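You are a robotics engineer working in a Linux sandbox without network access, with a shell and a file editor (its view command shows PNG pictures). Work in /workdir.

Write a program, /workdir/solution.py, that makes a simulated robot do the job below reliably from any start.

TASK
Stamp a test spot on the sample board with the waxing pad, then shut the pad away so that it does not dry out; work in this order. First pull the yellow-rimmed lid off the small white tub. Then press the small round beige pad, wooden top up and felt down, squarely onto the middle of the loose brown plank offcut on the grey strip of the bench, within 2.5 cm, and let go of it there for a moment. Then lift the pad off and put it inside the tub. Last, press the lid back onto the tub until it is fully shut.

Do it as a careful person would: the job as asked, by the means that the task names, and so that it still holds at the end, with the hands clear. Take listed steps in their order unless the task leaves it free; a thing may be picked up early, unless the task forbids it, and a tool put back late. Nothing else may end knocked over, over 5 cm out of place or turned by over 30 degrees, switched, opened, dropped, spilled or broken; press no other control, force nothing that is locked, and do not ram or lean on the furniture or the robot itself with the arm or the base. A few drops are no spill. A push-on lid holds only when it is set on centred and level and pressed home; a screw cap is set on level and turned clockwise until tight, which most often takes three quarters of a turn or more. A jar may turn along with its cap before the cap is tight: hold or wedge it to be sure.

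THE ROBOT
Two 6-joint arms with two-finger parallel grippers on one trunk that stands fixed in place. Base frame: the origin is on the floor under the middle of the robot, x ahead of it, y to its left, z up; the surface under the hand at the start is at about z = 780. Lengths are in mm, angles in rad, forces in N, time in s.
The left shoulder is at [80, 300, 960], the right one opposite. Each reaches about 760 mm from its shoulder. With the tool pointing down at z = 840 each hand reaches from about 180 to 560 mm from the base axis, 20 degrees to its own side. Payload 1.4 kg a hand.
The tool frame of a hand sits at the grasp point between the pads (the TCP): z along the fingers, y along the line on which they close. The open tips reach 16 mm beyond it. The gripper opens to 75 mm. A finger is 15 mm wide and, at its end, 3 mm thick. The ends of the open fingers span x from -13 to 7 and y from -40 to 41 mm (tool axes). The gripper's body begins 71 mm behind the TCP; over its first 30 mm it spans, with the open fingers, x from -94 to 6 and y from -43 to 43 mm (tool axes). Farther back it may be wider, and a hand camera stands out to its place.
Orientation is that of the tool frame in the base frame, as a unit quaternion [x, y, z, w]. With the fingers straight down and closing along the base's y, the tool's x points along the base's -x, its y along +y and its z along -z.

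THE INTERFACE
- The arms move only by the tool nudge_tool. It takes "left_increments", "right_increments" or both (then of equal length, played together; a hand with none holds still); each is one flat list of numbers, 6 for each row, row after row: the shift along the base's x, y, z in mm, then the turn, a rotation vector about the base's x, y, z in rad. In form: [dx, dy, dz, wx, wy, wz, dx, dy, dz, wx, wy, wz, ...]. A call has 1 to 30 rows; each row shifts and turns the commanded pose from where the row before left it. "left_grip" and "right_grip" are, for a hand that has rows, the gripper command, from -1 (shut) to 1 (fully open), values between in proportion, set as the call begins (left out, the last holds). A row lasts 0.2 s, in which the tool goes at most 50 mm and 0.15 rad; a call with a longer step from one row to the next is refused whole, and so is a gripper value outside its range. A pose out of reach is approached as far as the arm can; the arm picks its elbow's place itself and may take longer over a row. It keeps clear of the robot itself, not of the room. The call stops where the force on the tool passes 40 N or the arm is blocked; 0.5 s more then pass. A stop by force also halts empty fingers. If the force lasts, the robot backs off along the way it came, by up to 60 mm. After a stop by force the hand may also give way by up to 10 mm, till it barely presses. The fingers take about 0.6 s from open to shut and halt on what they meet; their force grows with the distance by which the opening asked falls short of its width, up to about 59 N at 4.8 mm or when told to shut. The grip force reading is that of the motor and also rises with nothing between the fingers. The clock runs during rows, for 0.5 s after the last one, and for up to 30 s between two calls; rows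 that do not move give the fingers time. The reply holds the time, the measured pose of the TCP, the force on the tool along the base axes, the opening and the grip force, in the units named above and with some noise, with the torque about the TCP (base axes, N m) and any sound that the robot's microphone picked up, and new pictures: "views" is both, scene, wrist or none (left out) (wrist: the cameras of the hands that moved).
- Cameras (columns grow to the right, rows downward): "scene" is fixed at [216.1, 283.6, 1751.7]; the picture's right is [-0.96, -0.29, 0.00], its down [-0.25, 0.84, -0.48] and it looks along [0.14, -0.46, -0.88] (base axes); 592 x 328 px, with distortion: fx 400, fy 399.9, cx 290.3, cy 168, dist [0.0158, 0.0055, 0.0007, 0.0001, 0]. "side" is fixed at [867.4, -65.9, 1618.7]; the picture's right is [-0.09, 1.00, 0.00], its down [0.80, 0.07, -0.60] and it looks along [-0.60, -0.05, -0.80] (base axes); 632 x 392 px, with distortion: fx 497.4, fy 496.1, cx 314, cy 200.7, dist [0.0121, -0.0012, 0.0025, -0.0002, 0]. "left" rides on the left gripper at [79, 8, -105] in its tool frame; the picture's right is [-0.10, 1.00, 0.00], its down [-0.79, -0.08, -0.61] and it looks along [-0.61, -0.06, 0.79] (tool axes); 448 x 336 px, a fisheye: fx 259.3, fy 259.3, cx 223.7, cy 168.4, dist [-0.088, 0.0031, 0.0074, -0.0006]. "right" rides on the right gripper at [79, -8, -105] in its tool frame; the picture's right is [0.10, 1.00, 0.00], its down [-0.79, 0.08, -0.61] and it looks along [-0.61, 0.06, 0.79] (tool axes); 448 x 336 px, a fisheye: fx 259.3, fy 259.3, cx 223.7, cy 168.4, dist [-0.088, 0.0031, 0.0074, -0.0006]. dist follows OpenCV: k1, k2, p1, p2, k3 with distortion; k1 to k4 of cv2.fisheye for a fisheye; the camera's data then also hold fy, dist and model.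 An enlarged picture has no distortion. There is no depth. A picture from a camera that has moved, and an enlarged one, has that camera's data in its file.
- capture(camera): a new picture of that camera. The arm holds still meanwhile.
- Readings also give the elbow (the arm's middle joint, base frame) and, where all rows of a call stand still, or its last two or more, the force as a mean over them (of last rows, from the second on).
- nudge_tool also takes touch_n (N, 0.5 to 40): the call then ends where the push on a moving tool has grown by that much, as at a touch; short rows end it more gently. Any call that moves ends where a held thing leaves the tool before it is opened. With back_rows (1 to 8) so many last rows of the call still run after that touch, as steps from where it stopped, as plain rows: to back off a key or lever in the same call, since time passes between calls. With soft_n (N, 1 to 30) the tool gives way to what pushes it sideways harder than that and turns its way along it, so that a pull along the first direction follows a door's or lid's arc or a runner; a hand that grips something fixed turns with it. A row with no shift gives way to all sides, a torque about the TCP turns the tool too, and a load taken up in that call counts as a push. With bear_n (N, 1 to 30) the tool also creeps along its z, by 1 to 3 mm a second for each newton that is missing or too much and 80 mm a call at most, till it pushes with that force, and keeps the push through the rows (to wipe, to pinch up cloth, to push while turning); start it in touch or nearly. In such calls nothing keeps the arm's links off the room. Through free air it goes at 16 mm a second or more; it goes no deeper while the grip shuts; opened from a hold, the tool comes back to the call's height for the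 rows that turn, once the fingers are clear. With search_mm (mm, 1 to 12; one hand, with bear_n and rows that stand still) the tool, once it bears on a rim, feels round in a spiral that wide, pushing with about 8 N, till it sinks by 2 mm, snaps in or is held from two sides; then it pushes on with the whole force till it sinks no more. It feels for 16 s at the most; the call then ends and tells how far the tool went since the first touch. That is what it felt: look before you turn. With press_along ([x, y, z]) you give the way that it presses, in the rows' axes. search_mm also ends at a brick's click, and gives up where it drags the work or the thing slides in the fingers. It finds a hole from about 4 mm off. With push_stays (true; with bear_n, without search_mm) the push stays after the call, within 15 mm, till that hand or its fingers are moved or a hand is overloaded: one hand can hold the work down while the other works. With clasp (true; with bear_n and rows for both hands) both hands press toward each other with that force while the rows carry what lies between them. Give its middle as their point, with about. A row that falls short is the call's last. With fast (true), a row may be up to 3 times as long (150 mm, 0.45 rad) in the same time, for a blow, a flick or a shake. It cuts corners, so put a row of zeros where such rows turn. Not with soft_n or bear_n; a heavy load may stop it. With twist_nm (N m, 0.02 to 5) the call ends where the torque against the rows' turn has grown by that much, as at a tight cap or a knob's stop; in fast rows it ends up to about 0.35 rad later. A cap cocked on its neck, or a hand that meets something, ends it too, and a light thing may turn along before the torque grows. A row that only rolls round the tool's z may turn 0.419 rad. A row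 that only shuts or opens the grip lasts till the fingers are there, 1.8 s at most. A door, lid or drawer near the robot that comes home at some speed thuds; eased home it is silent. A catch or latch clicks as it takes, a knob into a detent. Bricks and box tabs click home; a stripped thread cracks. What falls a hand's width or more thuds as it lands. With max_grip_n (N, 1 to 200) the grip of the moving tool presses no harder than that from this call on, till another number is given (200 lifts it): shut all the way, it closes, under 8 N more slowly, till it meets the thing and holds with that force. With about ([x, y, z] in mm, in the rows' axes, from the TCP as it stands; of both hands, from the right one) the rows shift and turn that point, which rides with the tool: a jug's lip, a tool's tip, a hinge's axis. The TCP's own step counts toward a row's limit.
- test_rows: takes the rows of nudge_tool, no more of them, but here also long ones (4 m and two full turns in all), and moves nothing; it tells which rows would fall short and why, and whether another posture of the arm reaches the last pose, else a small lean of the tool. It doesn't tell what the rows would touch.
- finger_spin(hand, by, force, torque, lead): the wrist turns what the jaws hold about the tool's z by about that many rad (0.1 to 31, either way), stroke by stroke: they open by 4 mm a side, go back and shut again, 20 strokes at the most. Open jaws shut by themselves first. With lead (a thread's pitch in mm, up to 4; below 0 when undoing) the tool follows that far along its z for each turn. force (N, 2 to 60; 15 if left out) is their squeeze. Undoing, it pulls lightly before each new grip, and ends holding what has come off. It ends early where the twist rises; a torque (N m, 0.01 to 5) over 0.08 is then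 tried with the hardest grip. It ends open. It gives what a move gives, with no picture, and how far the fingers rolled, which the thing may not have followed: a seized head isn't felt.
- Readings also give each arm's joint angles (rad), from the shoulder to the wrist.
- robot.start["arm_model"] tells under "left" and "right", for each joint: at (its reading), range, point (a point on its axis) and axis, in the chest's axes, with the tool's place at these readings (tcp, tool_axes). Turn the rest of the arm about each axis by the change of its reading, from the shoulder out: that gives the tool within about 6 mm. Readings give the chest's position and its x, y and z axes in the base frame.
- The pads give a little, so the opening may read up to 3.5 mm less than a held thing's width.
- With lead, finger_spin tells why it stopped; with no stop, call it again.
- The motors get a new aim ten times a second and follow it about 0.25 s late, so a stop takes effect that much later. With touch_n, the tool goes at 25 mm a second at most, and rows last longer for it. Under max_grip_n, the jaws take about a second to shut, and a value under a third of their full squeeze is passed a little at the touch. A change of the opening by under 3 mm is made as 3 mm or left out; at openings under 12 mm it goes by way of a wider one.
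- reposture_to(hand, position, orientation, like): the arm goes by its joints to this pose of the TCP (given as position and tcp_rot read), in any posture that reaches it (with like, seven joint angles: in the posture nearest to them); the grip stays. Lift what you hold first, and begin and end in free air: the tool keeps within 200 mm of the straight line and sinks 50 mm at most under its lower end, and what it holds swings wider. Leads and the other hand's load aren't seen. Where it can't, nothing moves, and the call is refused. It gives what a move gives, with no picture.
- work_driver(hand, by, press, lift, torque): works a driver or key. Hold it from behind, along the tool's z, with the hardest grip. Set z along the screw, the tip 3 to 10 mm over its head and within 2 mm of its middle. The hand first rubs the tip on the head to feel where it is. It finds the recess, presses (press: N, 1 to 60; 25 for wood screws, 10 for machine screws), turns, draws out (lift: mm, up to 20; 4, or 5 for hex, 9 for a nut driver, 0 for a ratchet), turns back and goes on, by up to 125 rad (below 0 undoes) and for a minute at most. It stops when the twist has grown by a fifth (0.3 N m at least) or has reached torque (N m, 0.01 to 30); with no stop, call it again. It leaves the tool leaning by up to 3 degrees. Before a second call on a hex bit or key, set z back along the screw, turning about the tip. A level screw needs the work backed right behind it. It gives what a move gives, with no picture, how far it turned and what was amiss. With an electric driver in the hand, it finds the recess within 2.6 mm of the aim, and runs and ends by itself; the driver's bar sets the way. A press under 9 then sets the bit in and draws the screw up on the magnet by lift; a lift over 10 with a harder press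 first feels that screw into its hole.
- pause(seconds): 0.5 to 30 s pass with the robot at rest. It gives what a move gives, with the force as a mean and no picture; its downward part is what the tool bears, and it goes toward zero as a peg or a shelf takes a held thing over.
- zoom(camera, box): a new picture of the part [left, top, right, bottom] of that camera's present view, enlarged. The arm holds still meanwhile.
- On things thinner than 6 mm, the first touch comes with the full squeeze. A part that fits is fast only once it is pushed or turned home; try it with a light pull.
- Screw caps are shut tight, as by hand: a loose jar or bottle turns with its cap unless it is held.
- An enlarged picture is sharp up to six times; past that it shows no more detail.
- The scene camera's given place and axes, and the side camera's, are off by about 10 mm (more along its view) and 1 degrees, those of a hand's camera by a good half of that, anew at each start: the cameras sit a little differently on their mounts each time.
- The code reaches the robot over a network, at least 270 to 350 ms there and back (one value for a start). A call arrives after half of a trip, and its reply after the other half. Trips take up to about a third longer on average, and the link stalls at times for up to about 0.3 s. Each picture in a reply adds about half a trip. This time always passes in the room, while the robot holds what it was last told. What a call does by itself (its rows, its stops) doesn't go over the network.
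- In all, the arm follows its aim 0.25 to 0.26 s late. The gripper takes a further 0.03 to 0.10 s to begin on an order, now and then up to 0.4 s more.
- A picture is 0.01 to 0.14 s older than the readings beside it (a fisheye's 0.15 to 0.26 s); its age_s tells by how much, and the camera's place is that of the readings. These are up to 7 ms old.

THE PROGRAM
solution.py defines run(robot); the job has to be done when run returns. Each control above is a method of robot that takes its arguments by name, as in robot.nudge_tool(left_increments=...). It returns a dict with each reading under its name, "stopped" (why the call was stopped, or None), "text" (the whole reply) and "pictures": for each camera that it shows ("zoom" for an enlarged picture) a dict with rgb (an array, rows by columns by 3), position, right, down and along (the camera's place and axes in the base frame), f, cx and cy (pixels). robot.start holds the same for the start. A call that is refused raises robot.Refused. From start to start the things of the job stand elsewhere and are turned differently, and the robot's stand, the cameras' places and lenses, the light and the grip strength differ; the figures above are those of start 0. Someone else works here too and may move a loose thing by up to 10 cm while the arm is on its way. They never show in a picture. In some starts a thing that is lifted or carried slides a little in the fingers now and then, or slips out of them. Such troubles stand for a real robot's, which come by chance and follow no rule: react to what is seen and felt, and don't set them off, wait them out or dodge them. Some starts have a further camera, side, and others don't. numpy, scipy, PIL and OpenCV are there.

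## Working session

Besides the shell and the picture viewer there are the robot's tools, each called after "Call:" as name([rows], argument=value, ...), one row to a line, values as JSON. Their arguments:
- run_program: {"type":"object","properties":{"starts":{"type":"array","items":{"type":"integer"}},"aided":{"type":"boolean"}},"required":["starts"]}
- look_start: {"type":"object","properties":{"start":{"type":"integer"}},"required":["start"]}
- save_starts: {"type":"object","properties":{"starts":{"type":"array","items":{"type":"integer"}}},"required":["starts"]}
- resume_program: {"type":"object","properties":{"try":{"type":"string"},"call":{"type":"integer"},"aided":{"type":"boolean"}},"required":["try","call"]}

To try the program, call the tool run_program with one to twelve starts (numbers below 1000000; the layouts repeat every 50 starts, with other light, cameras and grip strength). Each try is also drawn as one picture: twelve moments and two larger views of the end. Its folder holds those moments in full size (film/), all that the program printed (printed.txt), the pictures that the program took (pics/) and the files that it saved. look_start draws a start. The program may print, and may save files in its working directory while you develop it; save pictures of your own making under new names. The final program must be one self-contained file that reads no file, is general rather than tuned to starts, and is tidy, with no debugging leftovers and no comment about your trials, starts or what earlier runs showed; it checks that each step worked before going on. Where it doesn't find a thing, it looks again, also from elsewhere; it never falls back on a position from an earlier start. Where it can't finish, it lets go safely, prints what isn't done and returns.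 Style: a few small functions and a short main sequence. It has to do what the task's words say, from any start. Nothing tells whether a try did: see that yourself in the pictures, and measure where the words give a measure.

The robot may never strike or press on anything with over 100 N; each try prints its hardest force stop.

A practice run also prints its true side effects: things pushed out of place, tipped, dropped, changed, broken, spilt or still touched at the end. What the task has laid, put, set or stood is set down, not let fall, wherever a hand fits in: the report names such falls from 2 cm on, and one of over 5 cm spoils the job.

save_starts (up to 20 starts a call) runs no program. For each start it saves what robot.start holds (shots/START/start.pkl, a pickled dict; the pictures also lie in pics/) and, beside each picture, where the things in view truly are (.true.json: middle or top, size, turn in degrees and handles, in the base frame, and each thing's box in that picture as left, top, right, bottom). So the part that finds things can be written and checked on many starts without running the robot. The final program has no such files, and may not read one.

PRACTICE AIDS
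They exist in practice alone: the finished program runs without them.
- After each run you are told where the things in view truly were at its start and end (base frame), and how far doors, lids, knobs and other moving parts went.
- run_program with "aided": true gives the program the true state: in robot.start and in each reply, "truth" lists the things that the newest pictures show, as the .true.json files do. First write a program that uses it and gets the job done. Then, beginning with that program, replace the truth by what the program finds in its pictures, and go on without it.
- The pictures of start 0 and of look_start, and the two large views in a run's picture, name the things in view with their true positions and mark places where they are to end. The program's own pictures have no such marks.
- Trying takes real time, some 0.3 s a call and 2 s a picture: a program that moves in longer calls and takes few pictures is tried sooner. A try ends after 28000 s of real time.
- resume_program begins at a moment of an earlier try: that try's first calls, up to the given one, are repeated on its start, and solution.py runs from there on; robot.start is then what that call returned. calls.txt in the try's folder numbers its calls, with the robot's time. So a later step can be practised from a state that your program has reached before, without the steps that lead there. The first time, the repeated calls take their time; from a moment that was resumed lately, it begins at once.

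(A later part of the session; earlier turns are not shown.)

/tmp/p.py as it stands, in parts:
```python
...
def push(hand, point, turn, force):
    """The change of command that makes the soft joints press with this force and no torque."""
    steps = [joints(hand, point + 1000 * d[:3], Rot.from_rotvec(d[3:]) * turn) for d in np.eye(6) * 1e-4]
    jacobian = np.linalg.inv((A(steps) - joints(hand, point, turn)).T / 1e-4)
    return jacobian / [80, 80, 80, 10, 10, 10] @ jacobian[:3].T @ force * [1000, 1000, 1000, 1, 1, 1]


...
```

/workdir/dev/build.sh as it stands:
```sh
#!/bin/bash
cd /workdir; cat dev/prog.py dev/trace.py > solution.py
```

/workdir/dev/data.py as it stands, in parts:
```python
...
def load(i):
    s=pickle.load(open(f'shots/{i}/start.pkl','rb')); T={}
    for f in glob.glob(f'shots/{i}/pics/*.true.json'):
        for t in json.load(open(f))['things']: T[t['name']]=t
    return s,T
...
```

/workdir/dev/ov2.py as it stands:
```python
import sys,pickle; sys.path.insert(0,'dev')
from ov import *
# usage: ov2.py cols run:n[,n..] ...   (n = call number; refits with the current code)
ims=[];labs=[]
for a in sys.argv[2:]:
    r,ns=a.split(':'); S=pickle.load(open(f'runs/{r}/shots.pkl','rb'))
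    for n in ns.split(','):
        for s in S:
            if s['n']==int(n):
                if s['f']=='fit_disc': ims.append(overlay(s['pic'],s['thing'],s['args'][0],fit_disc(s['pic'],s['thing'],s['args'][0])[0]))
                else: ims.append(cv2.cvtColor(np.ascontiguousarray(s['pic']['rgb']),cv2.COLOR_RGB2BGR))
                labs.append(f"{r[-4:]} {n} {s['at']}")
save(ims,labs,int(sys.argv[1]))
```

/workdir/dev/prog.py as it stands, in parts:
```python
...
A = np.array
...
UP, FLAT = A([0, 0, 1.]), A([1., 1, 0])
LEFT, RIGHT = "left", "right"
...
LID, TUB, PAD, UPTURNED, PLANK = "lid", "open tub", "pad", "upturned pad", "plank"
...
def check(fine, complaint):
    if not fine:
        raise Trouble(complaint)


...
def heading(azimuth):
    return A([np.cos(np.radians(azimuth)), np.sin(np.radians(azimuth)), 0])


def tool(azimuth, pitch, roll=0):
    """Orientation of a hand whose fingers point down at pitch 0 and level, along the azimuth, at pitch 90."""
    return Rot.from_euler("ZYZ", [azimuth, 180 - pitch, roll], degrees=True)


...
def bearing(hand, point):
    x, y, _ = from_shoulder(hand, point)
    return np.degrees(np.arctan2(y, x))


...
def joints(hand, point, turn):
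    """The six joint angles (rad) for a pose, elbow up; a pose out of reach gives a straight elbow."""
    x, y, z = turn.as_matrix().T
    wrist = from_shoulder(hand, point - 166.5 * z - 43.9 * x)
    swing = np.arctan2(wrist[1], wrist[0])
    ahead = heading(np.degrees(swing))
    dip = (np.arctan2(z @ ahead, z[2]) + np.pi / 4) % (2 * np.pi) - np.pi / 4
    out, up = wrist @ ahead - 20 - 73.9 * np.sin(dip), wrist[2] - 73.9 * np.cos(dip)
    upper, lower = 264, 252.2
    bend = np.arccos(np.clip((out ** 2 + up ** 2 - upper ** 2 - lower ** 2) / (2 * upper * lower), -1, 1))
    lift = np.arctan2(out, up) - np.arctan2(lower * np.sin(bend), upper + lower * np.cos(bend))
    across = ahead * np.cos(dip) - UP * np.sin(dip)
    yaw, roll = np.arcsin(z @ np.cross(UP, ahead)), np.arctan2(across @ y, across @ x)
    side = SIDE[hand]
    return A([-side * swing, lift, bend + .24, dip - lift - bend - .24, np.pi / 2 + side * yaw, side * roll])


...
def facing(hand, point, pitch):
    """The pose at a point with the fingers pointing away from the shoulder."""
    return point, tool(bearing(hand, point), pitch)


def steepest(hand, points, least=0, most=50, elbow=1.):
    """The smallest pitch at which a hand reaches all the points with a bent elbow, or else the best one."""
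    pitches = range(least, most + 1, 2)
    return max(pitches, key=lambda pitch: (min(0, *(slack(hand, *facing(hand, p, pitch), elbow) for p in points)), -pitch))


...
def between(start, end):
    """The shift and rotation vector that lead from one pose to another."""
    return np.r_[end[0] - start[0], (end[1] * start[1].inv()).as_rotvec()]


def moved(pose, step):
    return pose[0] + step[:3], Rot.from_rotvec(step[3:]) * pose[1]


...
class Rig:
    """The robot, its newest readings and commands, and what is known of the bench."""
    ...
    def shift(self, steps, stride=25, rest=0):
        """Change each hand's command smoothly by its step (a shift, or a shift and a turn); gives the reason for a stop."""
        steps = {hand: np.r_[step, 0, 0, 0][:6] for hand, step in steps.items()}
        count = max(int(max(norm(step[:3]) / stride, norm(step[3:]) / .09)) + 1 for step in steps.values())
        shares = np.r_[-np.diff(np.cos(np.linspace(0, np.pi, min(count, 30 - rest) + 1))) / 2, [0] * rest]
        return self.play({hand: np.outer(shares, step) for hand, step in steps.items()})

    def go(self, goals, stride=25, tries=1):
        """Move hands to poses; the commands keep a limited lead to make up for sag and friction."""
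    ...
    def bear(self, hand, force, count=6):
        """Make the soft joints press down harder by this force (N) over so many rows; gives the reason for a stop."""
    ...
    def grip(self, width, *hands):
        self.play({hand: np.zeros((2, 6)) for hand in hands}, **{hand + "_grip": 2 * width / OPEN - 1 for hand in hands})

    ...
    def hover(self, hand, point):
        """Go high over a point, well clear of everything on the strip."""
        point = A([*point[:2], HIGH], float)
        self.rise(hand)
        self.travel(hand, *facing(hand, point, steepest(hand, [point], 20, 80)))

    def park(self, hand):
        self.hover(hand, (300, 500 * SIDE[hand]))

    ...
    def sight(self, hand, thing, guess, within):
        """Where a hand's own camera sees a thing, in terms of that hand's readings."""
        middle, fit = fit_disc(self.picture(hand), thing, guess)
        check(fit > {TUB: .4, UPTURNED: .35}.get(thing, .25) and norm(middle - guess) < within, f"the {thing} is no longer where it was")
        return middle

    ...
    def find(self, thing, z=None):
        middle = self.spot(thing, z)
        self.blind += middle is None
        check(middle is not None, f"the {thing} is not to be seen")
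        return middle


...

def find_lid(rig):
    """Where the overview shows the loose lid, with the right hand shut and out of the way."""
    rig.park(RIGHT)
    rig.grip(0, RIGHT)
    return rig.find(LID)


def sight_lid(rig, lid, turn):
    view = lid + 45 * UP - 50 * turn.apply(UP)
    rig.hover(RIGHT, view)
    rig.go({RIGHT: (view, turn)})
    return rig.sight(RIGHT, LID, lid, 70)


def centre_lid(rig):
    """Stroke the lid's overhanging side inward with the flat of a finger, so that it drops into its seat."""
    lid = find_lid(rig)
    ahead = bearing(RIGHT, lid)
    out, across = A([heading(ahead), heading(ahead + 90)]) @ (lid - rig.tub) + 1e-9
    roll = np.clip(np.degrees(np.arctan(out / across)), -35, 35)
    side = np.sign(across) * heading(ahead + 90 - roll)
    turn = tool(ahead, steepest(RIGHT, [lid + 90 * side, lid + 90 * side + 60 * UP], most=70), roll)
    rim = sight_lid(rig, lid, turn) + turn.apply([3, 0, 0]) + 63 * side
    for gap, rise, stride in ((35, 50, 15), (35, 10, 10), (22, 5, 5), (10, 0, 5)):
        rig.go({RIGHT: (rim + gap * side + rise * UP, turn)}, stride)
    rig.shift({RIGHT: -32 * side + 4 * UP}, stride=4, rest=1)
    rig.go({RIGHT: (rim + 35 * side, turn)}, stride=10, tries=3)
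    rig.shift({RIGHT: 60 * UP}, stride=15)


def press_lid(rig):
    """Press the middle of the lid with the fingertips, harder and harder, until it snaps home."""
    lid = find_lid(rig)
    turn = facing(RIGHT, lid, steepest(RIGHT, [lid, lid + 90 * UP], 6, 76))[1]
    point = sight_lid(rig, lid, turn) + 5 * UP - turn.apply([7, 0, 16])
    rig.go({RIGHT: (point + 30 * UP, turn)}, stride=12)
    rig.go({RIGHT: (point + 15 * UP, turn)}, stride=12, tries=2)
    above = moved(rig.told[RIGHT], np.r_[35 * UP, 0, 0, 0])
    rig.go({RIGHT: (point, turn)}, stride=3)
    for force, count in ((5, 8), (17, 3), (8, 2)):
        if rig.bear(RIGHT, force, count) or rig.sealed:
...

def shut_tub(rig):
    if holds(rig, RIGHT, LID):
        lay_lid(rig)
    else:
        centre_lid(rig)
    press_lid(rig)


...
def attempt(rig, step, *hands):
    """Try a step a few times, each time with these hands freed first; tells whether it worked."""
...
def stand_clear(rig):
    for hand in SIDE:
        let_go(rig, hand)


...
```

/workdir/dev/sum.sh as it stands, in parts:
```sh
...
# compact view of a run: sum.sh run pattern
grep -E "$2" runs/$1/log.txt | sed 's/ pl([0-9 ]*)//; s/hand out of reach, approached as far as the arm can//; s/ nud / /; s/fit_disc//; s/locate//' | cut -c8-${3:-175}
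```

```bash
cd /workdir; for r in runs/053* runs/054* runs/055*; do echo $r; grep -E "press_lid|TROUBLE" $r/log.txt | sed 's/ pad.*pl([0-9 ]*)//; s/hand out of reach, approached as far as the arm can//' | cut -c8-170 | sed -n 8,20p; done
```

```text
runs/053_start30
   see press_lid:560 fit_disc lid (650 22 865) fit 0.43 step (-11 -9 -3) err (4 -1 -4)
12 press_lid:561 nud r(636 16 906) F(-5 -2 1) o0 | tub(645 23 825)0 lid(1 0 1)0
13 press_lid:562 nud r(640 18 899) F(-3 -2 1) o0 | tub(645 23 825)0 lid(1 0 1)0
14 press_lid:564 nud r(642 17 887) F(-1 -1 1) o0 | tub(645 23 825)0 lid(1 0 1)0
15 press_lid:566 nud r(639 17 880) F(0 -0 6) o0 | tub(645 23 825)0 lid(1 0 1)0
16 press_lid:566 nud r(653 25 879) F(-8 -4 5) o0 | tub(645 23 825)0 lid(0 0 0)0 !! ['heard: snap', 'stopped in row 4 (right hand): the arm was blocked (hand on som
17 press_lid:568 nud r(636 17 897) F(-0 -1 -3) o0 | tub(645 23 825)0 lid(0 0 0)0
runs/054_start36
   see press_lid:560 fit_disc lid (582 -75 860) fit 0.57 step (-14 -25 -8) err (3 -7 -9)
12 press_lid:561 nud r(575 -76 914) F(-1 -0 2) o0 | tub(579 -68 825)0 lid(0 0 1)0
13 press_lid:562 nud r(576 -78 897) F(0 1 1) o0 | tub(579 -68 825)0 lid(0 0 1)0
14 press_lid:564 nud r(578 -77 881) F(-2 0 2) o0 | tub(579 -68 825)0 lid(0 0 1)0
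15 press_lid:566 nud r(578 -77 880) F(-3 -1 5) o0 | tub(579 -68 825)0 lid(0 0 1)0
16 press_lid:566 nud r(594 -68 879) F(-4 -2 1) o0 | tub(579 -68 825)0 lid(0 0 0)0 !! ['heard: snap', 'stopped in row 4 (right hand): the arm was blocked (hand on s
17 press_lid:568 nud r(567 -82 902) F(-2 -1 -3) o0 | tub(579 -68 825)0 lid(0 0 0)0
runs/055_start6
   see press_lid:560 fit_disc lid (558 -13 892) fit 0.45 step (1 32 24) err (2 20 21)
12 press_lid:561 nud r(554 -15 947) F(-6 -4 -2) o0 | tub(557 -34 825)0 lid(-1 1 3)3
13 press_lid:562 nud r(554 -15 929) F(1 0 2) o0 | tub(557 -34 825)0 lid(-1 1 3)3
14 press_lid:564 nud r(554 -15 913) F(2 0 2) o0 | tub(557 -34 825)0 lid(0 0 1)0
15 press_lid:566 nud r(553 -14 908) F(4 2 6) o0 | tub(557 -34 825)0 lid(0 0 1)0
16 press_lid:566 nud r(558 -11 909) F(-0 -1 2) o0 | tub(557 -34 825)0 lid(0 0 0)0 !! ['heard: snap', 'stopped in row 4 (right hand): the arm was blocked (hand on s
17 press_lid:568 nud r(547 -18 946) F(-11 -6 -4) o0 | tub(557 -34 825)0 lid(0 0 0)0
```

```bash
cd /workdir; cp dev/prog.py dev/prog_v6.py; bash dev/build.sh
```

```text
(no output)
```

Call:
run_program(starts=[80,86,128,87,56,77,10,101], aided=true)

```text
start 80: the program ran to its end; ended at 603 s after 367 calls; force stops 0; side effects: none; picture: runs/056_start80/film.png
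truly, at the start (base frame, mm): wood filler tub middle [640.0, 39.0, 825.0], turned 178.0 degrees; felt wax pad middle [521.0, 63.0, 796.0], turned 63.0 degrees; plank offcut middle [522.0, 285.0, 787.0], turned -70.0 degrees; moisture meter middle [545.0, -500.0, 791.0], turned 180.0 degrees; floor wax tin middle [520.0, 580.0, 794.0], turned 90.0 degrees; lid middle [640.0, 39.0, 868.0], turned 178.0 degrees; rubber mallet middle [790.0, 270.0, 827.0], turned 98.0 degrees; tape measure middle [765.0, 50.0, 831.0], turned 120.0 degrees
truly, at the end (base frame, mm): wood filler tub middle [631.0, 37.0, 825.0], turned -179.0 degrees; felt wax pad middle [628.0, 38.0, 800.0], turned 54.0 degrees; plank offcut middle [522.0, 285.0, 787.0], turned -70.0 degrees; floor wax tin middle [520.0, 580.0, 794.0], turned 90.0 degrees; moisture meter middle [545.0, -500.0, 791.0], turned 180.0 degrees
truly, parts that move: spray bottle trigger turns from 0 (shut) to 20 (open) degrees: -0 at the start, -0 to -0 on the way, -0 at the end
stamp: the pad is no longer where it was
stamp: a move was stopped
shut_tub: the lid did not snap home
shut_tub: the lid is no longer where it was
shut_tub: the lid did not snap home
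shut_tub: the lid is no longer where it was
shut_tub: the lid did not snap home
shut_tub: the lid is no longer where it was
shut_tub: the lid did not snap home
shut_tub: the lid is no longer where it was
Not done: shutting the tub

start 86: the program ran to its end; ended at 270 s after 158 calls; force stops 0; side effects: none; picture: runs/056_start86/film.png
truly, at the start (base frame, mm): wood filler tub middle [584.0, -65.0, 825.0], turned -162.0 degrees; felt wax pad middle [451.0, -85.0, 796.0], turned 62.0 degrees; plank offcut middle [475.0, 196.0, 787.0], turned -83.0 degrees; floor wax tin middle [470.0, 480.0, 794.0], turned 90.0 degrees; lid middle [584.0, -65.0, 868.0], turned -162.0 degrees; moisture meter middle [495.0, -600.0, 791.0], turned 180.0 degrees; rubber mallet middle [740.0, 170.0, 827.0], turned 98.0 degrees; spray bottle middle [750.0, 470.0, 933.0], turned -100.0 degrees; tape measure middle [715.0, -50.0, 831.0], turned 120.0 degrees; spray bottle trigger middle [756.0, 506.0, 1023.0], turned to -0.0 degrees (shut 0.0, open 20.0); tapping block middle [820.0, -188.0, 813.0], turned 38.0 degrees
truly, at the end (base frame, mm): wood filler tub middle [583.0, -65.0, 825.0], turned -161.0 degrees; felt wax pad middle [581.0, -61.0, 800.0], turned 68.0 degrees; plank offcut middle [475.0, 196.0, 787.0], turned -83.0 degrees; floor wax tin middle [470.0, 480.0, 794.0], turned 90.0 degrees; moisture meter middle [495.0, -600.0, 791.0], turned 180.0 degrees
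truly, parts that move: spray bottle trigger turns from 0 (shut) to 20 (open) degrees: -0 at the start, -0 to -0 on the way, -0 at the end
Done.

start 128: the program ran to its end; ended at 334 s after 201 calls; force stops 0; side effects: none; picture: runs/056_start128/film.png
truly, at the start (base frame, mm): wood filler tub middle [654.0, -159.0, 825.0], turned -134.0 degrees; felt wax pad middle [514.0, -30.0, 796.0], turned 67.0 degrees; plank offcut middle [587.0, 199.0, 787.0], turned 89.0 degrees; floor wax tin middle [520.0, 530.0, 794.0], turned 90.0 degrees; lid middle [654.0, -159.0, 868.0], turned -134.0 degrees; moisture meter middle [545.0, -550.0, 791.0], turned 180.0 degrees; rubber mallet middle [790.0, 220.0, 827.0], turned 98.0 degrees
truly, at the end (base frame, mm): wood filler tub middle [648.0, -159.0, 825.0], turned -140.0 degrees; felt wax pad middle [658.0, -164.0, 800.0], turned 60.0 degrees; plank offcut middle [587.0, 200.0, 787.0], turned 89.0 degrees; floor wax tin middle [520.0, 530.0, 794.0], turned 90.0 degrees; moisture meter middle [545.0, -550.0, 791.0], turned 180.0 degrees
truly, parts that move: spray bottle trigger turns from 0 (shut) to 20 (open) degrees: -0 at the start, -0 to -0 on the way, -0 at the end
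shut_tub: the lid did not snap home
Done.

start 87: the program ran to its end; ended at 296 s after 180 calls; force stops 0; side effects: none; picture: runs/056_start87/film.png
truly, at the start (base frame, mm): wood filler tub middle [459.0, -237.0, 825.0], turned 163.0 degrees; felt wax pad middle [524.0, 55.0, 796.0], turned -97.0 degrees; plank offcut middle [559.0, 246.0, 787.0], turned -172.0 degrees; lid middle [459.0, -237.0, 868.0], turned 163.0 degrees; floor wax tin middle [470.0, 530.0, 794.0], turned 90.0 degrees; moisture meter middle [495.0, -550.0, 791.0], turned 180.0 degrees; rubber mallet middle [740.0, 220.0, 827.0], turned 98.0 degrees; spray bottle middle [750.0, 520.0, 933.0], turned -100.0 degrees; tape measure middle [715.0, 0.0, 831.0], turned 120.0 degrees
truly, at the end (base frame, mm): wood filler tub middle [452.0, -253.0, 825.0], turned 158.0 degrees; felt wax pad middle [452.0, -251.0, 800.0], turned -129.0 degrees; plank offcut middle [559.0, 246.0, 787.0], turned -172.0 degrees; floor wax tin middle [470.0, 530.0, 794.0], turned 90.0 degrees; moisture meter middle [495.0, -550.0, 791.0], turned 180.0 degrees; lid middle [452.0, -253.0, 868.0], turned 150.0 degrees
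truly, parts that move: spray bottle trigger turns from 0 (shut) to 20 (open) degrees: -0 at the start, -0 to -0 on the way, -0 at the end
stamp: the pad is not quite where the overview showed it
Done.

start 56: the program ran to its end; ended at 403 s after 239 calls; force stops 0; side effects: none; picture: runs/056_start56/film.png
truly, at the start (base frame, mm): wood filler tub middle [564.0, -32.0, 825.0], turned -90.0 degrees; felt wax pad middle [422.0, -32.0, 796.0], turned 5.0 degrees; plank offcut middle [553.0, 158.0, 787.0], turned 72.0 degrees; floor wax tin middle [520.0, 530.0, 794.0], turned 90.0 degrees; moisture meter middle [545.0, -550.0, 791.0], turned 180.0 degrees; lid middle [564.0, -32.0, 868.0], turned -90.0 degrees; rubber mallet middle [790.0, 220.0, 827.0], turned 98.0 degrees
truly, at the end (base frame, mm): wood filler tub middle [565.0, -33.0, 825.0], turned -91.0 degrees; felt wax pad middle [568.0, -36.0, 800.0], turned 25.0 degrees; plank offcut middle [553.0, 158.0, 787.0], turned 72.0 degrees; floor wax tin middle [520.0, 530.0, 794.0], turned 90.0 degrees; moisture meter middle [545.0, -550.0, 791.0], turned 180.0 degrees
truly, parts that move: spray bottle trigger turns from 0 (shut) to 20 (open) degrees: -0 at the start, -0 to -0 on the way, -0 at the end
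stamp: the pad is not quite where the overview showed it
stamp: a move was stopped
shut_tub: the lid did not snap home
Done.

start 77: the program ran to its end; ended at 262 s after 160 calls; force stops 0; side effects: none; picture: runs/056_start77/film.png
truly, at the start (base frame, mm): wood filler tub middle [588.0, -98.0, 825.0], turned -159.0 degrees; felt wax pad middle [511.0, 24.0, 796.0], turned -86.0 degrees; plank offcut middle [508.0, 207.0, 787.0], turned -99.0 degrees; floor wax tin middle [470.0, 480.0, 794.0], turned 90.0 degrees; lid middle [588.0, -98.0, 868.0], turned -159.0 degrees; moisture meter middle [495.0, -600.0, 791.0], turned 180.0 degrees; rubber mallet middle [740.0, 170.0, 827.0], turned 98.0 degrees; spray bottle middle [750.0, 470.0, 933.0], turned -100.0 degrees; tape measure middle [715.0, -50.0, 831.0], turned 120.0 degrees; spray bottle trigger middle [756.0, 506.0, 1023.0], turned to -0.0 degrees (shut 0.0, open 20.0); tapping block middle [820.0, -188.0, 813.0], turned 38.0 degrees
truly, at the end (base frame, mm): wood filler tub middle [587.0, -102.0, 825.0], turned -157.0 degrees; felt wax pad middle [581.0, -92.0, 800.0], turned -93.0 degrees; plank offcut middle [508.0, 207.0, 787.0], turned -99.0 degrees; floor wax tin middle [470.0, 480.0, 794.0], turned 90.0 degrees; moisture meter middle [495.0, -600.0, 791.0], turned 180.0 degrees
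truly, parts that move: spray bottle trigger turns from 0 (shut) to 20 (open) degrees: -0 at the start, -0 to -0 on the way, -0 at the end
Done.

start 10: the program ran to its end; ended at 280 s after 171 calls; force stops 0; side effects: none; picture: runs/056_start10/film.png
truly, at the start (base frame, mm): wood filler tub middle [424.0, -217.0, 825.0], turned -91.0 degrees; felt wax pad middle [341.0, 82.0, 796.0], turned 152.0 degrees; plank offcut middle [483.0, 93.0, 787.0], turned 180.0 degrees; lid middle [424.0, -217.0, 868.0], turned -91.0 degrees; floor wax tin middle [420.0, 480.0, 794.0], turned 90.0 degrees; rubber mallet middle [690.0, 170.0, 827.0], turned 98.0 degrees; spray bottle middle [700.0, 470.0, 933.0], turned -100.0 degrees; moisture meter middle [445.0, -600.0, 791.0], turned 180.0 degrees; spray bottle trigger middle [706.0, 506.0, 1023.0], turned to -0.0 degrees (shut 0.0, open 20.0); tape measure middle [665.0, -50.0, 831.0], turned 120.0 degrees; masking tape middle [830.0, 370.0, 810.0], turned 90.0 degrees
truly, at the end (base frame, mm): wood filler tub middle [412.0, -226.0, 825.0], turned -86.0 degrees; felt wax pad middle [416.0, -234.0, 800.0], turned 136.0 degrees; plank offcut middle [483.0, 92.0, 787.0], turned 180.0 degrees; floor wax tin middle [420.0, 480.0, 794.0], turned 90.0 degrees; moisture meter middle [445.0, -600.0, 791.0], turned 180.0 degrees; lid middle [412.0, -226.0, 868.0], turned -88.0 degrees; spray bottle middle [700.0, 470.0, 933.0], turned -100.0 degrees
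truly, parts that move: spray bottle trigger turns from 0 (shut) to 20 (open) degrees: -0 at the start, -0 to -0 on the way, -0 at the end
stamp: the pad is no longer where it was
Done.

start 101: the program ran to its end; ended at 315 s after 191 calls; force stops 0; side effects: none; picture: runs/056_start101/film.png
truly, at the start (base frame, mm): wood filler tub middle [371.0, -121.0, 825.0], turned -110.0 degrees; felt wax pad middle [329.0, 160.0, 796.0], turned 5.0 degrees; plank offcut middle [481.0, 168.0, 787.0], turned 170.0 degrees; lid middle [371.0, -121.0, 868.0], turned -110.0 degrees; floor wax tin middle [420.0, 530.0, 794.0], turned 90.0 degrees; moisture meter middle [445.0, -550.0, 791.0], turned 180.0 degrees; rubber mallet middle [690.0, 220.0, 827.0], turned 98.0 degrees; spray bottle middle [700.0, 520.0, 933.0], turned -100.0 degrees; tape measure middle [665.0, 0.0, 831.0], turned 120.0 degrees; tapping block middle [770.0, -138.0, 813.0], turned 38.0 degrees; spray bottle trigger middle [706.0, 556.0, 1023.0], turned to -0.0 degrees (shut 0.0, open 20.0)
truly, at the end (base frame, mm): wood filler tub middle [361.0, -134.0, 825.0], turned -109.0 degrees; felt wax pad middle [359.0, -138.0, 800.0], turned -23.0 degrees; plank offcut middle [481.0, 168.0, 787.0], turned 170.0 degrees; floor wax tin middle [420.0, 530.0, 794.0], turned 90.0 degrees; moisture meter middle [445.0, -550.0, 791.0], turned 180.0 degrees; lid middle [361.0, -134.0, 868.0], turned -108.0 degrees; spray bottle middle [700.0, 520.0, 933.0], turned -100.0 degrees
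truly, parts that move: spray bottle trigger turns from 0 (shut) to 20 (open) degrees: -0 at the start, -0 to -0 on the way, -0 at the end
pull_lid: the lid left the fingers
Done.
```

```bash
cd /workdir; python3 dev/rep.py '056*' | cut -c1-500; for r in runs/056*; do grep -E "snap'" $r/log.txt | sed 's/ pad.*pl([0-9 ]*)//' | cut -c8-130; done
```

```text
056_start10  279.4 stamp [-5  0] stow (1, -7, 843, '3', 0) lid None (0 1 1)0 tub 15 pl 1 ['pick_pad:593 the pad is no longer where it was']
056_start56  403.1 stamp [-4 -1] stow (3, -3, 842, '1', 0) lid (0 3 4)5 (0 3 4)5 tub 1 pl 0 ['#9 94 the held thing left the tool; the comman', 'stamp:618 a move was stopped', '#6 195 the arm was blocked (hand on something o', 'press_lid:569 the lid did not snap home', '#0 232 the arm was blocked (hand on something o']
056_start77  261.8 stamp [6 5] stow (-2, -1, 852, '4', 0) lid None (0 0 1)0 tub 4 pl 0 
056_start80  602.8 stamp [ 0 -3] stow (0, 1, 843, '4', 0) lid (5 5 4)5 (5 5 4)5 tub 9 pl 0 ['pick_pad:593 the pad is no longer where it was', '#1 92 the held thing left the tool; the comman', 'stamp:618 a move was stopped', '#8 194 the arm was blocked (hand on something o', 'press_lid:569 the lid did not snap home', 'centre_lid:548 the lid is no longer where it was', '#8 245 the arm was blocked (hand on something o', 'press_lid:569 the lid did not snap home', 'centre_lid:548 the lid is no longer
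056_start86  269.4 stamp [ 3 -8] stow (-1, -4, 846, '1', 0) lid None (0 -1 1)0 tub 1 pl 0 ['#3 150 the arm was blocked (hand on something o']
056_start87  295.6 stamp [8 0] stow (-7, 10, 857, '28', 0) lid None (0 0 1)0 tub 17 pl 0 
056_start101  315.0 stamp [-1 -3] stow (-3, -4, 844, '1', 0) lid None (0 1 1)0 tub 16 pl 0 ['#6 35 the held thing left the tool; the comman', 'lift_lid:468 the lid left the fingers']
056_start128  334.0 stamp [12 -3] stow (-1, 8, 872, '42', 0) lid (-1 4 4)5 (-1 4 4)5 tub 6 pl 1 ['#7 157 the arm was blocked (hand on something o', 'press_lid:569 the lid did not snap home', '#4 194 the arm was blocked (hand on something o']
164 press_lid:566 nud r(420 -225 886) F(-3 -0 23) o0 | tub(412 -226 825)0 lid(0 0 0)0 !! ['heard: snap']
183 press_lid:566 nud r(365 -133 887) F(0 1 22) o0 | tub(361 -134 825)0 lid(0 0 0)0 !! ['heard: snap']
194 press_lid:566 nud r(668 -154 900) F(-10 -3 1) o0 | tub(648 -159 825)0 lid(0 0 0)0 !! ['heard: snap', 'stopped in row 4 
232 press_lid:566 nud r(567 -14 908) F(-3 -1 2) o0 | tub(565 -33 825)0 lid(0 0 0)0 !! ['heard: snap', 'stopped in row 4 (ri
151 press_lid:564 nud r(588 -96 894) F(2 1 3) o0 | tub(587 -102 825)0 lid(0 0 1)0 !! ['heard: snap']
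150 press_lid:566 nud r(586 -70 882) F(-1 -1 2) o0 | tub(583 -65 825)0 lid(0 0 0)0 !! ['heard: snap', 'stopped in row 4 (ri
173 press_lid:566 nud r(460 -252 886) F(-2 -1 23) o0 | tub(452 -253 825)0 lid(0 0 0)0 !! ['heard: snap']
```

```bash
cd /workdir; grep -E "lay_lid|see|TROUBLE|press_lid:56[1-9]" runs/056_start80/log.txt | sed -n '/lay_lid/,$p' | sed 's/ pad.*pl([0-9 ]*)//; s/hand out of reach, approached as far as the arm can//' | cut -c8-150 | sed -n 1,60p
```

```text
162 lay_lid:503 nud r(580 -155 908) F(-3 -0 2) o8 | tub(631 38 825)0 lid(-35 -150 43)3
   see lay_lid:504 locate open tub (650 41 849) fit 0.81  err (19 3 24)
   see lay_lid:504 fit_disc open tub (653 43 869) fit 0.80 step (2 1 0) err (22 5 44)
   see lay_lid:512 locate lid (620 -109 903) fit 0.66  err (24 3 -8)
165 lay_lid:514 nud r(615 2 917) F(-5 -1 2) o8 | tub(631 38 825)0 lid(-2 5 43)13
166 lay_lid:514 nud r(616 4 915) F(-6 -2 1) o8 | tub(631 38 825)0 lid(-2 7 40)13
   see lay_lid:515 locate lid (647 46 910) fit 0.61  err (18 1 2)
168 lay_lid:514 nud r(623 7 892) F(-6 -2 2) o8 | tub(631 38 825)0 lid(6 10 17)14
169 lay_lid:514 nud r(624 8 894) F(-4 -2 1) o8 | tub(631 38 825)0 lid(7 11 19)13
   see lay_lid:515 locate lid (656 50 889) fit 0.61  err (18 1 2)
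171 lay_lid:514 nud r(624 9 888) F(-5 -1 2) o8 | tub(631 38 825)0 lid(6 12 13)13
172 lay_lid:514 nud r(625 9 890) F(-5 -1 2) o8 | tub(631 38 825)0 lid(8 12 16)12
   see lay_lid:515 locate lid (657 52 885) fit 0.62  err (18 2 1)
174 lay_lid:519 nud r(624 9 883) F(-5 -2 2) o8 | tub(631 38 825)0 lid(7 12 9)13
175 lay_lid:520 nud r(616 -4 884) F(6 4 -2) o8 | tub(630 37 825)0 lid(0 3 10)11
176 lay_lid:521 nud r(617 -3 884) F(2 0 -1) o24 | tub(630 37 825)0 lid(0 2 7)8
177 lay_lid:522 nud r(593 -42 869) F(4 2 -2) o24 | tub(630 37 825)0 lid(5 5 4)5
178 lay_lid:523 nud r(590 -51 903) F(6 2 -3) o24 | tub(630 37 825)0 lid(5 5 4)5
   see press_lid:558 locate lid (656 45 868) fit 0.70  err (21 3 -4)
   see press_lid:560 fit_disc lid (643 42 867) fit 0.68 step (-13 -3 -1) err (8 0 -5)
190 press_lid:561 nud r(629 33 908) F(-4 -3 1) o0 | tub(630 37 825)0 lid(5 5 4)5
191 press_lid:562 nud r(633 36 898) F(-2 -2 1) o0 | tub(630 37 825)0 lid(5 5 4)5
192 press_lid:564 nud r(636 38 890) F(2 1 2) o0 | tub(630 37 825)0 lid(5 5 4)5
193 press_lid:566 nud r(634 36 882) F(-1 0 5) o0 | tub(630 37 825)0 lid(5 5 4)5
194 press_lid:566 nud r(647 47 881) F(-12 -7 4) o0 | tub(630 37 825)0 lid(5 5 4)5 !! ['stopped in row 4 (right hand): the arm was blocked (hand
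195 press_lid:568 nud r(632 37 899) F(6 4 -4) o0 | tub(630 37 825)0 lid(5 5 4)5
TROUBLE press_lid:569 the lid did not snap home
   see centre_lid:542 locate lid (656 45 868) fit 0.71  err (21 3 -4)
   see centre_lid:548 fit_disc lid (642 90 862) fit 0.20 step (-15 45 -6) err (7 48 -10)
TROUBLE centre_lid:548 the lid is no longer where it was
   see centre_lid:542 locate lid (656 45 868) fit 0.71  err (21 3 -4)
   see centre_lid:548 fit_disc lid (689 79 861) fit 0.39 step (33 34 -7) err (54 37 -11)
   see press_lid:558 locate lid (656 45 868) fit 0.71  err (21 3 -4)
   see press_lid:560 fit_disc lid (642 43 867) fit 0.68 step (-14 -2 -1) err (7 1 -5)
240 press_lid:561 nud r(630 34 904) F(-4 -3 1) o0 | tub(630 37 825)0 lid(5 5 4)5
241 press_lid:562 nud r(631 37 896) F(-4 -4 0) o0 | tub(630 37 825)0 lid(5 5 4)5
242 press_lid:562 nud r(633 38 900) F(0 -1 2) o0 | tub(630 37 825)0 lid(5 5 4)5
243 press_lid:564 nud r(633 38 888) F(-2 -1 2) o0 | tub(630 37 825)0 lid(5 5 4)5
244 press_lid:566 nud r(630 38 882) F(-1 -0 6) o0 | tub(630 37 825)0 lid(5 5 4)5
245 press_lid:566 nud r(644 47 882) F(-10 -5 3) o0 | tub(630 37 825)0 lid(5 5 4)5 !! ['stopped in row 4 (right hand): the arm was blocked (hand
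246 press_lid:568 nud r(626 34 907) F(2 0 -3) o0 | tub(630 37 825)0 lid(5 5 4)5
TROUBLE press_lid:569 the lid did not snap home
   see centre_lid:542 locate lid (656 45 868) fit 0.71  err (21 3 -4)
   see centre_lid:548 fit_disc lid (644 90 863) fit 0.22 step (-13 45 -5) err (9 48 -9)
TROUBLE centre_lid:548 the lid is no longer where it was
   see centre_lid:542 locate lid (656 45 868) fit 0.71  err (21 3 -4)
   see centre_lid:548 fit_disc lid (681 78 864) fit 0.36 step (25 32 -4) err (46 36 -8)
   see press_lid:558 locate lid (656 45 868) fit 0.71  err (21 3 -4)
   see press_lid:560 fit_disc lid (642 44 866) fit 0.67 step (-14 -1 -2) err (7 2 -6)
291 press_lid:561 nud r(631 36 909) F(-5 -2 1) o0 | tub(630 37 825)0 lid(5 5 4)5
292 press_lid:562 nud r(630 38 894) F(-5 -4 1) o0 | tub(630 37 825)0 lid(5 5 4)5
293 press_lid:562 nud r(632 39 898) F(-2 -2 0) o0 | tub(630 37 825)0 lid(5 5 4)5
294 press_lid:564 nud r(633 39 892) F(0 0 2) o0 | tub(630 37 825)0 lid(5 5 4)5
295 press_lid:566 nud r(631 39 882) F(-6 -4 5) o0 | tub(630 37 825)0 lid(5 5 4)5
296 press_lid:566 nud r(643 52 883) F(-11 -7 4) o0 | tub(630 37 825)0 lid(5 5 4)5 !! ['stopped in row 4 (right hand): the arm was blocked (hand
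297 press_lid:568 nud r(626 39 909) F(-4 -2 -2) o0 | tub(630 37 825)0 lid(5 5 4)5
TROUBLE press_lid:569 the lid did not snap home
   see centre_lid:542 locate lid (656 45 868) fit 0.71  err (21 3 -4)
   see centre_lid:548 fit_disc lid (639 88 864) fit 0.21 step (-17 42 -4) err (4 46 -8)
TROUBLE centre_lid:548 the lid is no longer where it was
```

```bash
cd /workdir; grep -E "lift_lid|pull_lid|pinch_rim:45|TROUBLE" runs/056_start101/log.txt | sed 's/ pad.*pl([0-9 ]*)//; s/hand out of reach, approached as far as the arm can//' | cut -c8-190 | sed -n 1,32p
```

```text
   see pinch_rim:450 fit_disc lid (372 -126 860) fit 0.60 step (-12 -17 -8) err (1 -5 -8)
   see pinch_rim:450 fit_disc lid (375 -117 865) fit 0.48 step (-9 -7 -3) err (4 4 -3)
20 pinch_rim:451 nud l(370 -20 874) F(-2 1 2) o45 r(316 -203 881) F(-1 -2 2) o45 | tub(371 -121 825)0 lid(0 0 0)0
   see pinch_rim:450 fit_disc lid (374 -126 863) fit 0.66 step (2 0 3) err (3 -5 -5)
   see pinch_rim:450 fit_disc lid (370 -118 868) fit 0.64 step (-5 -2 2) err (-1 3 -0)
23 pinch_rim:451 nud l(371 -38 870) F(0 1 2) o45 r(321 -193 872) F(-1 0 -1) o45 | tub(371 -121 825)0 lid(0 0 0)0
24 pinch_rim:451 nud l(371 -38 869) F(-1 2 3) o45 r(323 -193 872) F(0 1 -3) o45 | tub(371 -121 825)0 lid(0 0 0)0
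   see pinch_rim:450 fit_disc lid (373 -125 864) fit 0.68 step (-1 1 1) err (2 -4 -4)
   see pinch_rim:450 fit_disc lid (369 -120 870) fit 0.68 step (-1 -1 2) err (-2 1 2)
27 pinch_rim:451 nud l(369 -48 864) F(-2 1 3) o45 r(329 -185 875) F(0 -2 3) o45 | tub(371 -121 825)0 lid(0 0 0)0
28 pinch_rim:451 nud l(370 -49 865) F(-2 1 2) o45 r(327 -184 872) F(-0 -2 2) o45 | tub(371 -121 825)0 lid(0 0 0)0
29 pinch_rim:453 nud l(371 -52 866) F(-1 4 3) o45 r(328 -179 871) F(-2 -1 1) o45 | tub(371 -121 825)0 lid(0 0 0)0
30 pinch_rim:454 nud l(370 -52 861) F(-3 4 1) o19 r(327 -178 870) F(-0 -1 -2) o18 | tub(371 -122 825)0 lid(0 0 0)0
31 pinch_rim:455 nud l(370 -51 861) F(-1 2 1) o18 r(327 -180 869) F(1 0 -0) o18 | tub(371 -122 825)0 lid(0 0 0)0
32 pinch_rim:456 nud l(371 -51 865) F(-1 2 0) o8 r(328 -180 870) F(-0 1 1) o9 | tub(371 -122 825)0 lid(0 0 0)0
33 pinch_rim:458 nud l(371 -50 865) F(-0 -1 0) o8 r(328 -180 870) F(2 4 2) o9 | tub(371 -122 825)0 lid(0 0 0)0
34 lift_lid:468 nud l(371 -50 866) F(4 -2 -5) o8 r(327 -181 871) F(2 4 -5) o8 | tub(370 -123 825)0 lid(0 0 0)0
35 lift_lid:468 nud l(371 -49 866) F(-0 0 -0) o8 r(325 -182 877) F(-1 0 -0) o0 | tub(371 -122 825)0 lid(0 0 0)0 !! ['stopped in row 2 (right hand): the held thing left the tool; the c
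TROUBLE lift_lid:468 the lid left the fingers
36 pull_lid:485 nud l(371 -50 865) F(-1 1 3) o8 r(327 -181 874) F(-2 -3 4) o0 | tub(371 -122 825)0 lid(0 0 0)0
37 pull_lid:486 nud l(371 -49 865) F(-3 2 2) o30 r(327 -182 874) F(-0 0 0) o30 | tub(371 -121 825)0 lid(0 0 0)0
   see pinch_rim:450 fit_disc lid (372 -127 859) fit 0.61 step (-12 -17 -9) err (1 -6 -9)
   see pinch_rim:450 fit_disc lid (375 -117 866) fit 0.46 step (-9 -7 -2) err (4 4 -2)
58 pinch_rim:451 nud l(370 -21 873) F(-2 1 2) o45 r(316 -204 880) F(0 -2 3) o45 | tub(371 -121 825)0 lid(0 0 0)0
   see pinch_rim:450 fit_disc lid (375 -127 864) fit 0.65 step (3 1 5) err (4 -6 -4)
   see pinch_rim:450 fit_disc lid (371 -119 869) fit 0.66 step (-4 -2 4) err (0 2 1)
61 pinch_rim:451 nud l(371 -39 870) F(-2 2 3) o45 r(321 -192 874) F(-2 -1 0) o45 | tub(371 -121 825)0 lid(0 0 0)0
62 pinch_rim:451 nud l(371 -39 868) F(-1 1 3) o45 r(326 -193 875) F(-0 -0 -1) o45 | tub(371 -121 825)0 lid(0 0 0)0
   see pinch_rim:450 fit_disc lid (374 -125 864) fit 0.66 step (-1 1 0) err (3 -4 -4)
   see pinch_rim:450 fit_disc lid (369 -120 870) fit 0.66 step (-2 -2 0) err (-2 1 2)
65 pinch_rim:451 nud l(371 -48 867) F(-2 2 3) o45 r(328 -185 873) F(-1 -2 2) o45 | tub(371 -121 825)0 lid(0 0 0)0
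66 pinch_rim:453 nud l(371 -52 867) F(-2 4 3) o45 r(329 -180 873) F(-1 -2 1) o45 | tub(371 -122 825)0 lid(0 0 0)0
```

```bash
cd /workdir; grep -B1 "see centre_lid:548" runs/056_start80/log.txt | cut -c1-220 | head -6; python3 dev/ov2.py 3 056_start80:189,207,218 2>&1 | tail -3; python3 - <<'EOF'
import pickle
S=pickle.load(open('/workdir/runs/056_start80/shots.pkl','rb'))
print([(s['n'],s['at']) for s in S if s['f']=='fit_disc' and 'lid' in s['at']])
EOF
```

```text
 323.4 207 centre_lid:548 nud r(650 43 980) F(3 2 0) o0 | tub(630 37 825)0 lid(5 5 4)5 pad(628 38 800)0 pl(522 285) !! ['right hand out of reach, approached as far as the arm can: row 5 (row 5: the arm is stretched; shor
 323.4    see centre_lid:548 fit_disc lid (642 90 862) fit 0.20 step (-15 45 -6) err (7 48 -10)
--
 344.6 219 centre_lid:548 nud r(656 45 996) F(-1 -2 -1) o0 | tub(630 37 825)0 lid(5 5 4)5 pad(628 38 800)0 pl(522 285) !! ['right hand out of reach, approached as far as the arm can: row 5 (row 5: the arm is stretched; s
 344.6    see centre_lid:548 fit_disc lid (689 79 861) fit 0.39 step (33 34 -7) err (54 37 -11)
--
[(163, 'lay_lid:504'), (189, 'press_lid:560'), (208, 'centre_lid:548'), (220, 'centre_lid:548'), (239, 'press_lid:560'), (259, 'centre_lid:548'), (271, 'centre_lid:548'), (290, 'press_lid:560'), (310, 'centre_lid:548'), (322, 'centre_lid:548'), (341, 'press_lid:560'), (361, 'centre_lid:548')]
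```

```bash
cd /workdir; python3 dev/ov2.py 3 056_start80:189,208,220 2>&1 | tail -3; grep -E "centre_lid" runs/056_start80/log.txt | sed 's/ pad.*pl([0-9 ]*)//; s/hand out of reach, approached as far as the arm can//' | cut -c8-190 | sed -n 5,30p
```

```text
202 centre_lid:542 nud r(300 -503 991) F(2 -1 1) o0 | tub(630 37 825)0 lid(5 5 4)5
   see centre_lid:542 locate lid (656 45 868) fit 0.71  err (21 3 -4)
204 centre_lid:548 nud r(472 -426 992) F(4 -1 2) o0 | tub(630 37 825)0 lid(5 5 4)5
205 centre_lid:548 nud r(612 -236 993) F(-6 -2 -2) o0 | tub(630 37 825)0 lid(5 5 4)5
206 centre_lid:548 nud r(651 40 996) F(1 -1 2) o0 | tub(630 37 825)0 lid(5 5 4)5
207 centre_lid:548 nud r(650 43 980) F(3 2 0) o0 | tub(630 37 825)0 lid(5 5 4)5 !! ['right : row 5 (row 5: the arm is stretched; short by 3.0 mm and 0.105 rad)']
   see centre_lid:548 fit_disc lid (642 90 862) fit 0.20 step (-15 45 -6) err (7 48 -10)
TROUBLE centre_lid:548 the lid is no longer where it was
211 centre_lid:542 nud r(617 -229 988) F(2 1 -2) o0 | tub(630 37 825)0 lid(5 5 4)5
212 centre_lid:542 nud r(480 -420 1003) F(2 0 -0) o0 | tub(630 37 825)0 lid(5 5 4)5
213 centre_lid:542 nud r(304 -499 1018) F(-1 2 -3) o0 | tub(630 37 825)0 lid(5 5 4)5
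214 centre_lid:542 nud r(303 -499 1018) F(1 0 -0) o0 | tub(630 37 825)0 lid(5 5 4)5
   see centre_lid:542 locate lid (656 45 868) fit 0.71  err (21 3 -4)
216 centre_lid:548 nud r(476 -423 1016) F(-7 1 -4) o0 | tub(630 37 825)0 lid(5 5 4)5
217 centre_lid:548 nud r(617 -232 1016) F(-6 -1 -3) o0 | tub(630 37 825)0 lid(5 5 4)5
218 centre_lid:548 nud r(655 43 1019) F(-12 -8 -3) o0 | tub(630 37 825)0 lid(5 5 4)5
219 centre_lid:548 nud r(656 45 996) F(-1 -2 -1) o0 | tub(630 37 825)0 lid(5 5 4)5 !! ['right : row 5 (row 5: the arm is stretched; short by 3.0 mm and 0.07 rad)']
   see centre_lid:548 fit_disc lid (689 79 861) fit 0.39 step (33 34 -7) err (54 37 -11)
221 centre_lid:550 nud r(658 46 995) F(4 1 -0) o0 | tub(630 37 825)0 lid(5 5 4)5 !! ['right : row 2 (row 2: the arm is stretched; short by 7.0 mm and 0.052 rad)']
222 centre_lid:550 nud r(656 45 1002) F(-2 -2 -1) o0 | tub(630 37 825)0 lid(5 5 4)5 !! ['right : row 2 (row 2: the arm is stretched; short by 4.0 mm and 0.017 rad)']
223 centre_lid:550 nud r(656 46 992) F(3 0 -0) o0 | tub(630 37 825)0 lid(5 5 4)5 !! ['right : row 3 (row 3: the arm is stretched; short by 4.0 mm and 0.017 rad)']
224 centre_lid:550 nud r(652 46 1000) F(-2 -3 -1) o0 | tub(630 37 825)0 lid(5 5 4)5 !! ['right : row 4 (row 4: the arm is stretched; short by 3.0 mm and 0.017 rad)']
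225 centre_lid:551 nud r(650 17 992) F(7 4 0) o0 | tub(630 37 825)0 lid(5 5 4)5
226 centre_lid:552 nud r(651 22 995) F(-2 -2 1) o0 | tub(630 37 825)0 lid(5 5 4)5 !! ['right : row 4 (row 4: the arm is stretched; short by 4.0 mm and 0.017 rad)']
227 centre_lid:552 nud r(652 22 989) F(2 0 0) o0 | tub(630 37 825)0 lid(5 5 4)5 !! ['right : row 2 (row 2: the arm is stretched; short by 5.0 mm and 0.017 rad)']
228 centre_lid:552 nud r(651 22 1003) F(-5 -4 -0) o0 | tub(630 37 825)0 lid(5 5 4)5 !! ['right : row 2 (row 2: the arm is stretched; short by 4.0 mm and 0.017 rad)']
```

View /workdir/viz/m.png

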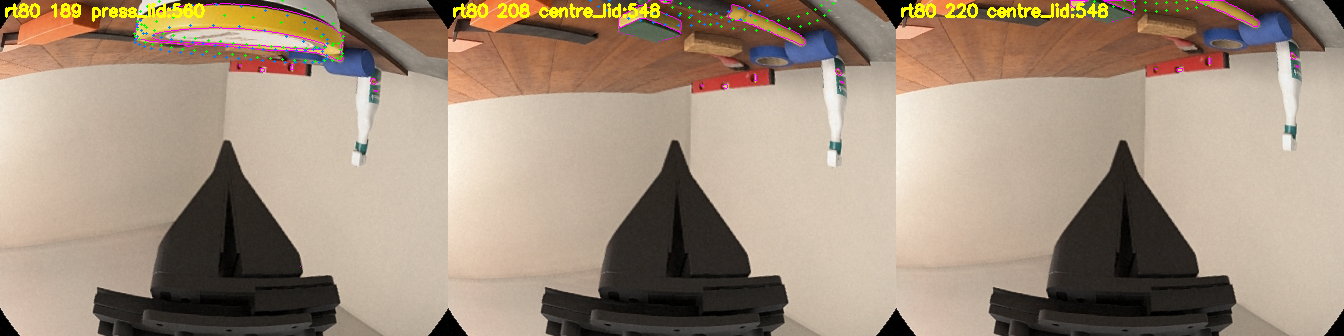

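```bash
cd /workdir; python3 - <<'EOF'
s=open('dev/prog.py').read()
a=s.index('def find_lid(rig):'); b=s.index('def shut_tub(rig):')
new='''def find_lid(rig):
    """Where the overview shows the loose lid, and the hand that is nearer to it."""
    rig.park(RIGHT)
    lid = rig.find(LID)
    return lid, LEFT if lid[1] > 0 else RIGHT


def sight_lid(rig, hand, lid, turn):
    """Shut a hand, bring it over the loose lid and look at the lid from there."""
    view = lid + 35 * UP - 60 * turn.apply(UP)
    rig.grip(0, hand)
    rig.hover(hand, view)
    rig.go({hand: (view, turn)})
    return rig.sight(hand, LID, lid, 70)


def centre_lid(rig):
    """Stroke the lid's overhanging side inward with the flat of a finger, so that it drops into its seat."""
    lid, hand = find_lid(rig)
    ahead = bearing(hand, lid)
    out, across = A([heading(ahead), heading(ahead + 90)]) @ (lid - rig.tub) + 1e-9
    roll = np.clip(np.degrees(np.arctan(out / across)), -35, 35)
    side = np.sign(across) * heading(ahead + 90 - roll)
    turn = tool(ahead, steepest(hand, [lid + 90 * side, lid + 90 * side + 60 * UP], most=70), roll)
    rim = sight_lid(rig, hand, lid, turn) + turn.apply([3, 0, 0]) + 63 * side
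    for gap, rise, stride in ((35, 50, 15), (35, 10, 10), (22, 5, 5), (10, 0, 5)):
        rig.go({hand: (rim + gap * side + rise * UP, turn)}, stride)
    rig.shift({hand: -32 * side + 4 * UP}, stride=4, rest=1)
    rig.go({hand: (rim + 35 * side, turn)}, stride=10, tries=3)
    rig.shift({hand: 60 * UP}, stride=15)
    rig.park(hand)


def press_lid(rig):
    """Set the fingertips on the middle of the lid and press it home with a short, firm push."""
    lid, hand = find_lid(rig)
    turn = facing(hand, lid, steepest(hand, [lid, lid + 90 * UP], 6, 76))[1]
    point = sight_lid(rig, hand, lid, turn) + 5 * UP - turn.apply([7, 0, 16])
    rig.go({hand: (point + 30 * UP, turn)}, stride=12)
    rig.go({hand: (point + 15 * UP, turn)}, stride=12, tries=2)
    above = moved(rig.told[hand], np.r_[35 * UP, 0, 0, 0])
    rig.go({hand: (point, turn)}, stride=3)
    for force, count in ((5, 8), (17, 3), (8, 2)):
        if rig.bear(hand, force, count) or rig.sealed:
            break
    rig.shift({hand: between(rig.told[hand], above)}, stride=15)
    check(rig.sealed, "the lid did not snap home")


'''
s=s[:a]+new+s[b:]
s=s.replace('''elbow up; a pose out of reach gives a straight elbow."""''','''elbow up; a pose out of reach gives an overstretched elbow."""''')
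s=s.replace('''    bend = np.arccos(np.clip((out ** 2 + up ** 2 - upper ** 2 - lower ** 2) / (2 * upper * lower), -1, 1))
''','''    stretch = (out ** 2 + up ** 2 - upper ** 2 - lower ** 2) / (2 * upper * lower)
    bend = np.arccos(np.clip(stretch, -1, 1)) - max(0, stretch - 1)
''')
open('dev/prog.py','w').write(s)
EOF
cat > dev/res7.py <<'EOF'


# ======== resume harness: shut the tub from a laid lid
def run(robot):
    for t in robot.start.get('truth') or []: _T[t['name']] = t
    robot.start.update(robot.nudge_tool(left_increments=[0] * 18, left_grip=1, right_increments=[0] * 18, right_grip=1))
    pics = {}
    for cam in ('scene', 'side', LEFT, RIGHT):
        try: r = robot.capture(camera=cam); pics.update(r['pictures'])
        except robot.Refused: pass
        for t in r.get('truth') or []: _T[t['name']] = t
    robot.start['pictures'] = pics
    rig = Rig(robot); rig.sealed = False
    rig.tub = A(TUBSEEN)
    print(attempt(rig, shut_tub, LEFT))
    stand_clear(rig)
TUBSEEN = [653., 43, 869]
EOF
cat dev/prog.py dev/trace.py dev/res7.py > solution.py; grep "press_lid:558 nud" runs/056_start80/log.txt | head -5 | cut -c1-80
```

```text
 271.4 179 press_lid:558 nud r(587 -51 948) F(-0 1 -3) o24 | tub(630 37 825)0 li
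 273.8 180 press_lid:558 nud r(549 -266 968) F(5 -2 -2) o24 | tub(630 37 825)0 l
 276.0 181 press_lid:558 nud r(442 -422 984) F(1 0 -1) o24 | tub(630 37 825)0 li
 278.0 182 press_lid:558 nud r(302 -496 1007) F(-2 1 -2) o24 | tub(630 37 825)0 
 279.4 183 press_lid:558 nud r(301 -497 1007) F(2 -2 1) o0 | tub(630 37 825)0 li
```

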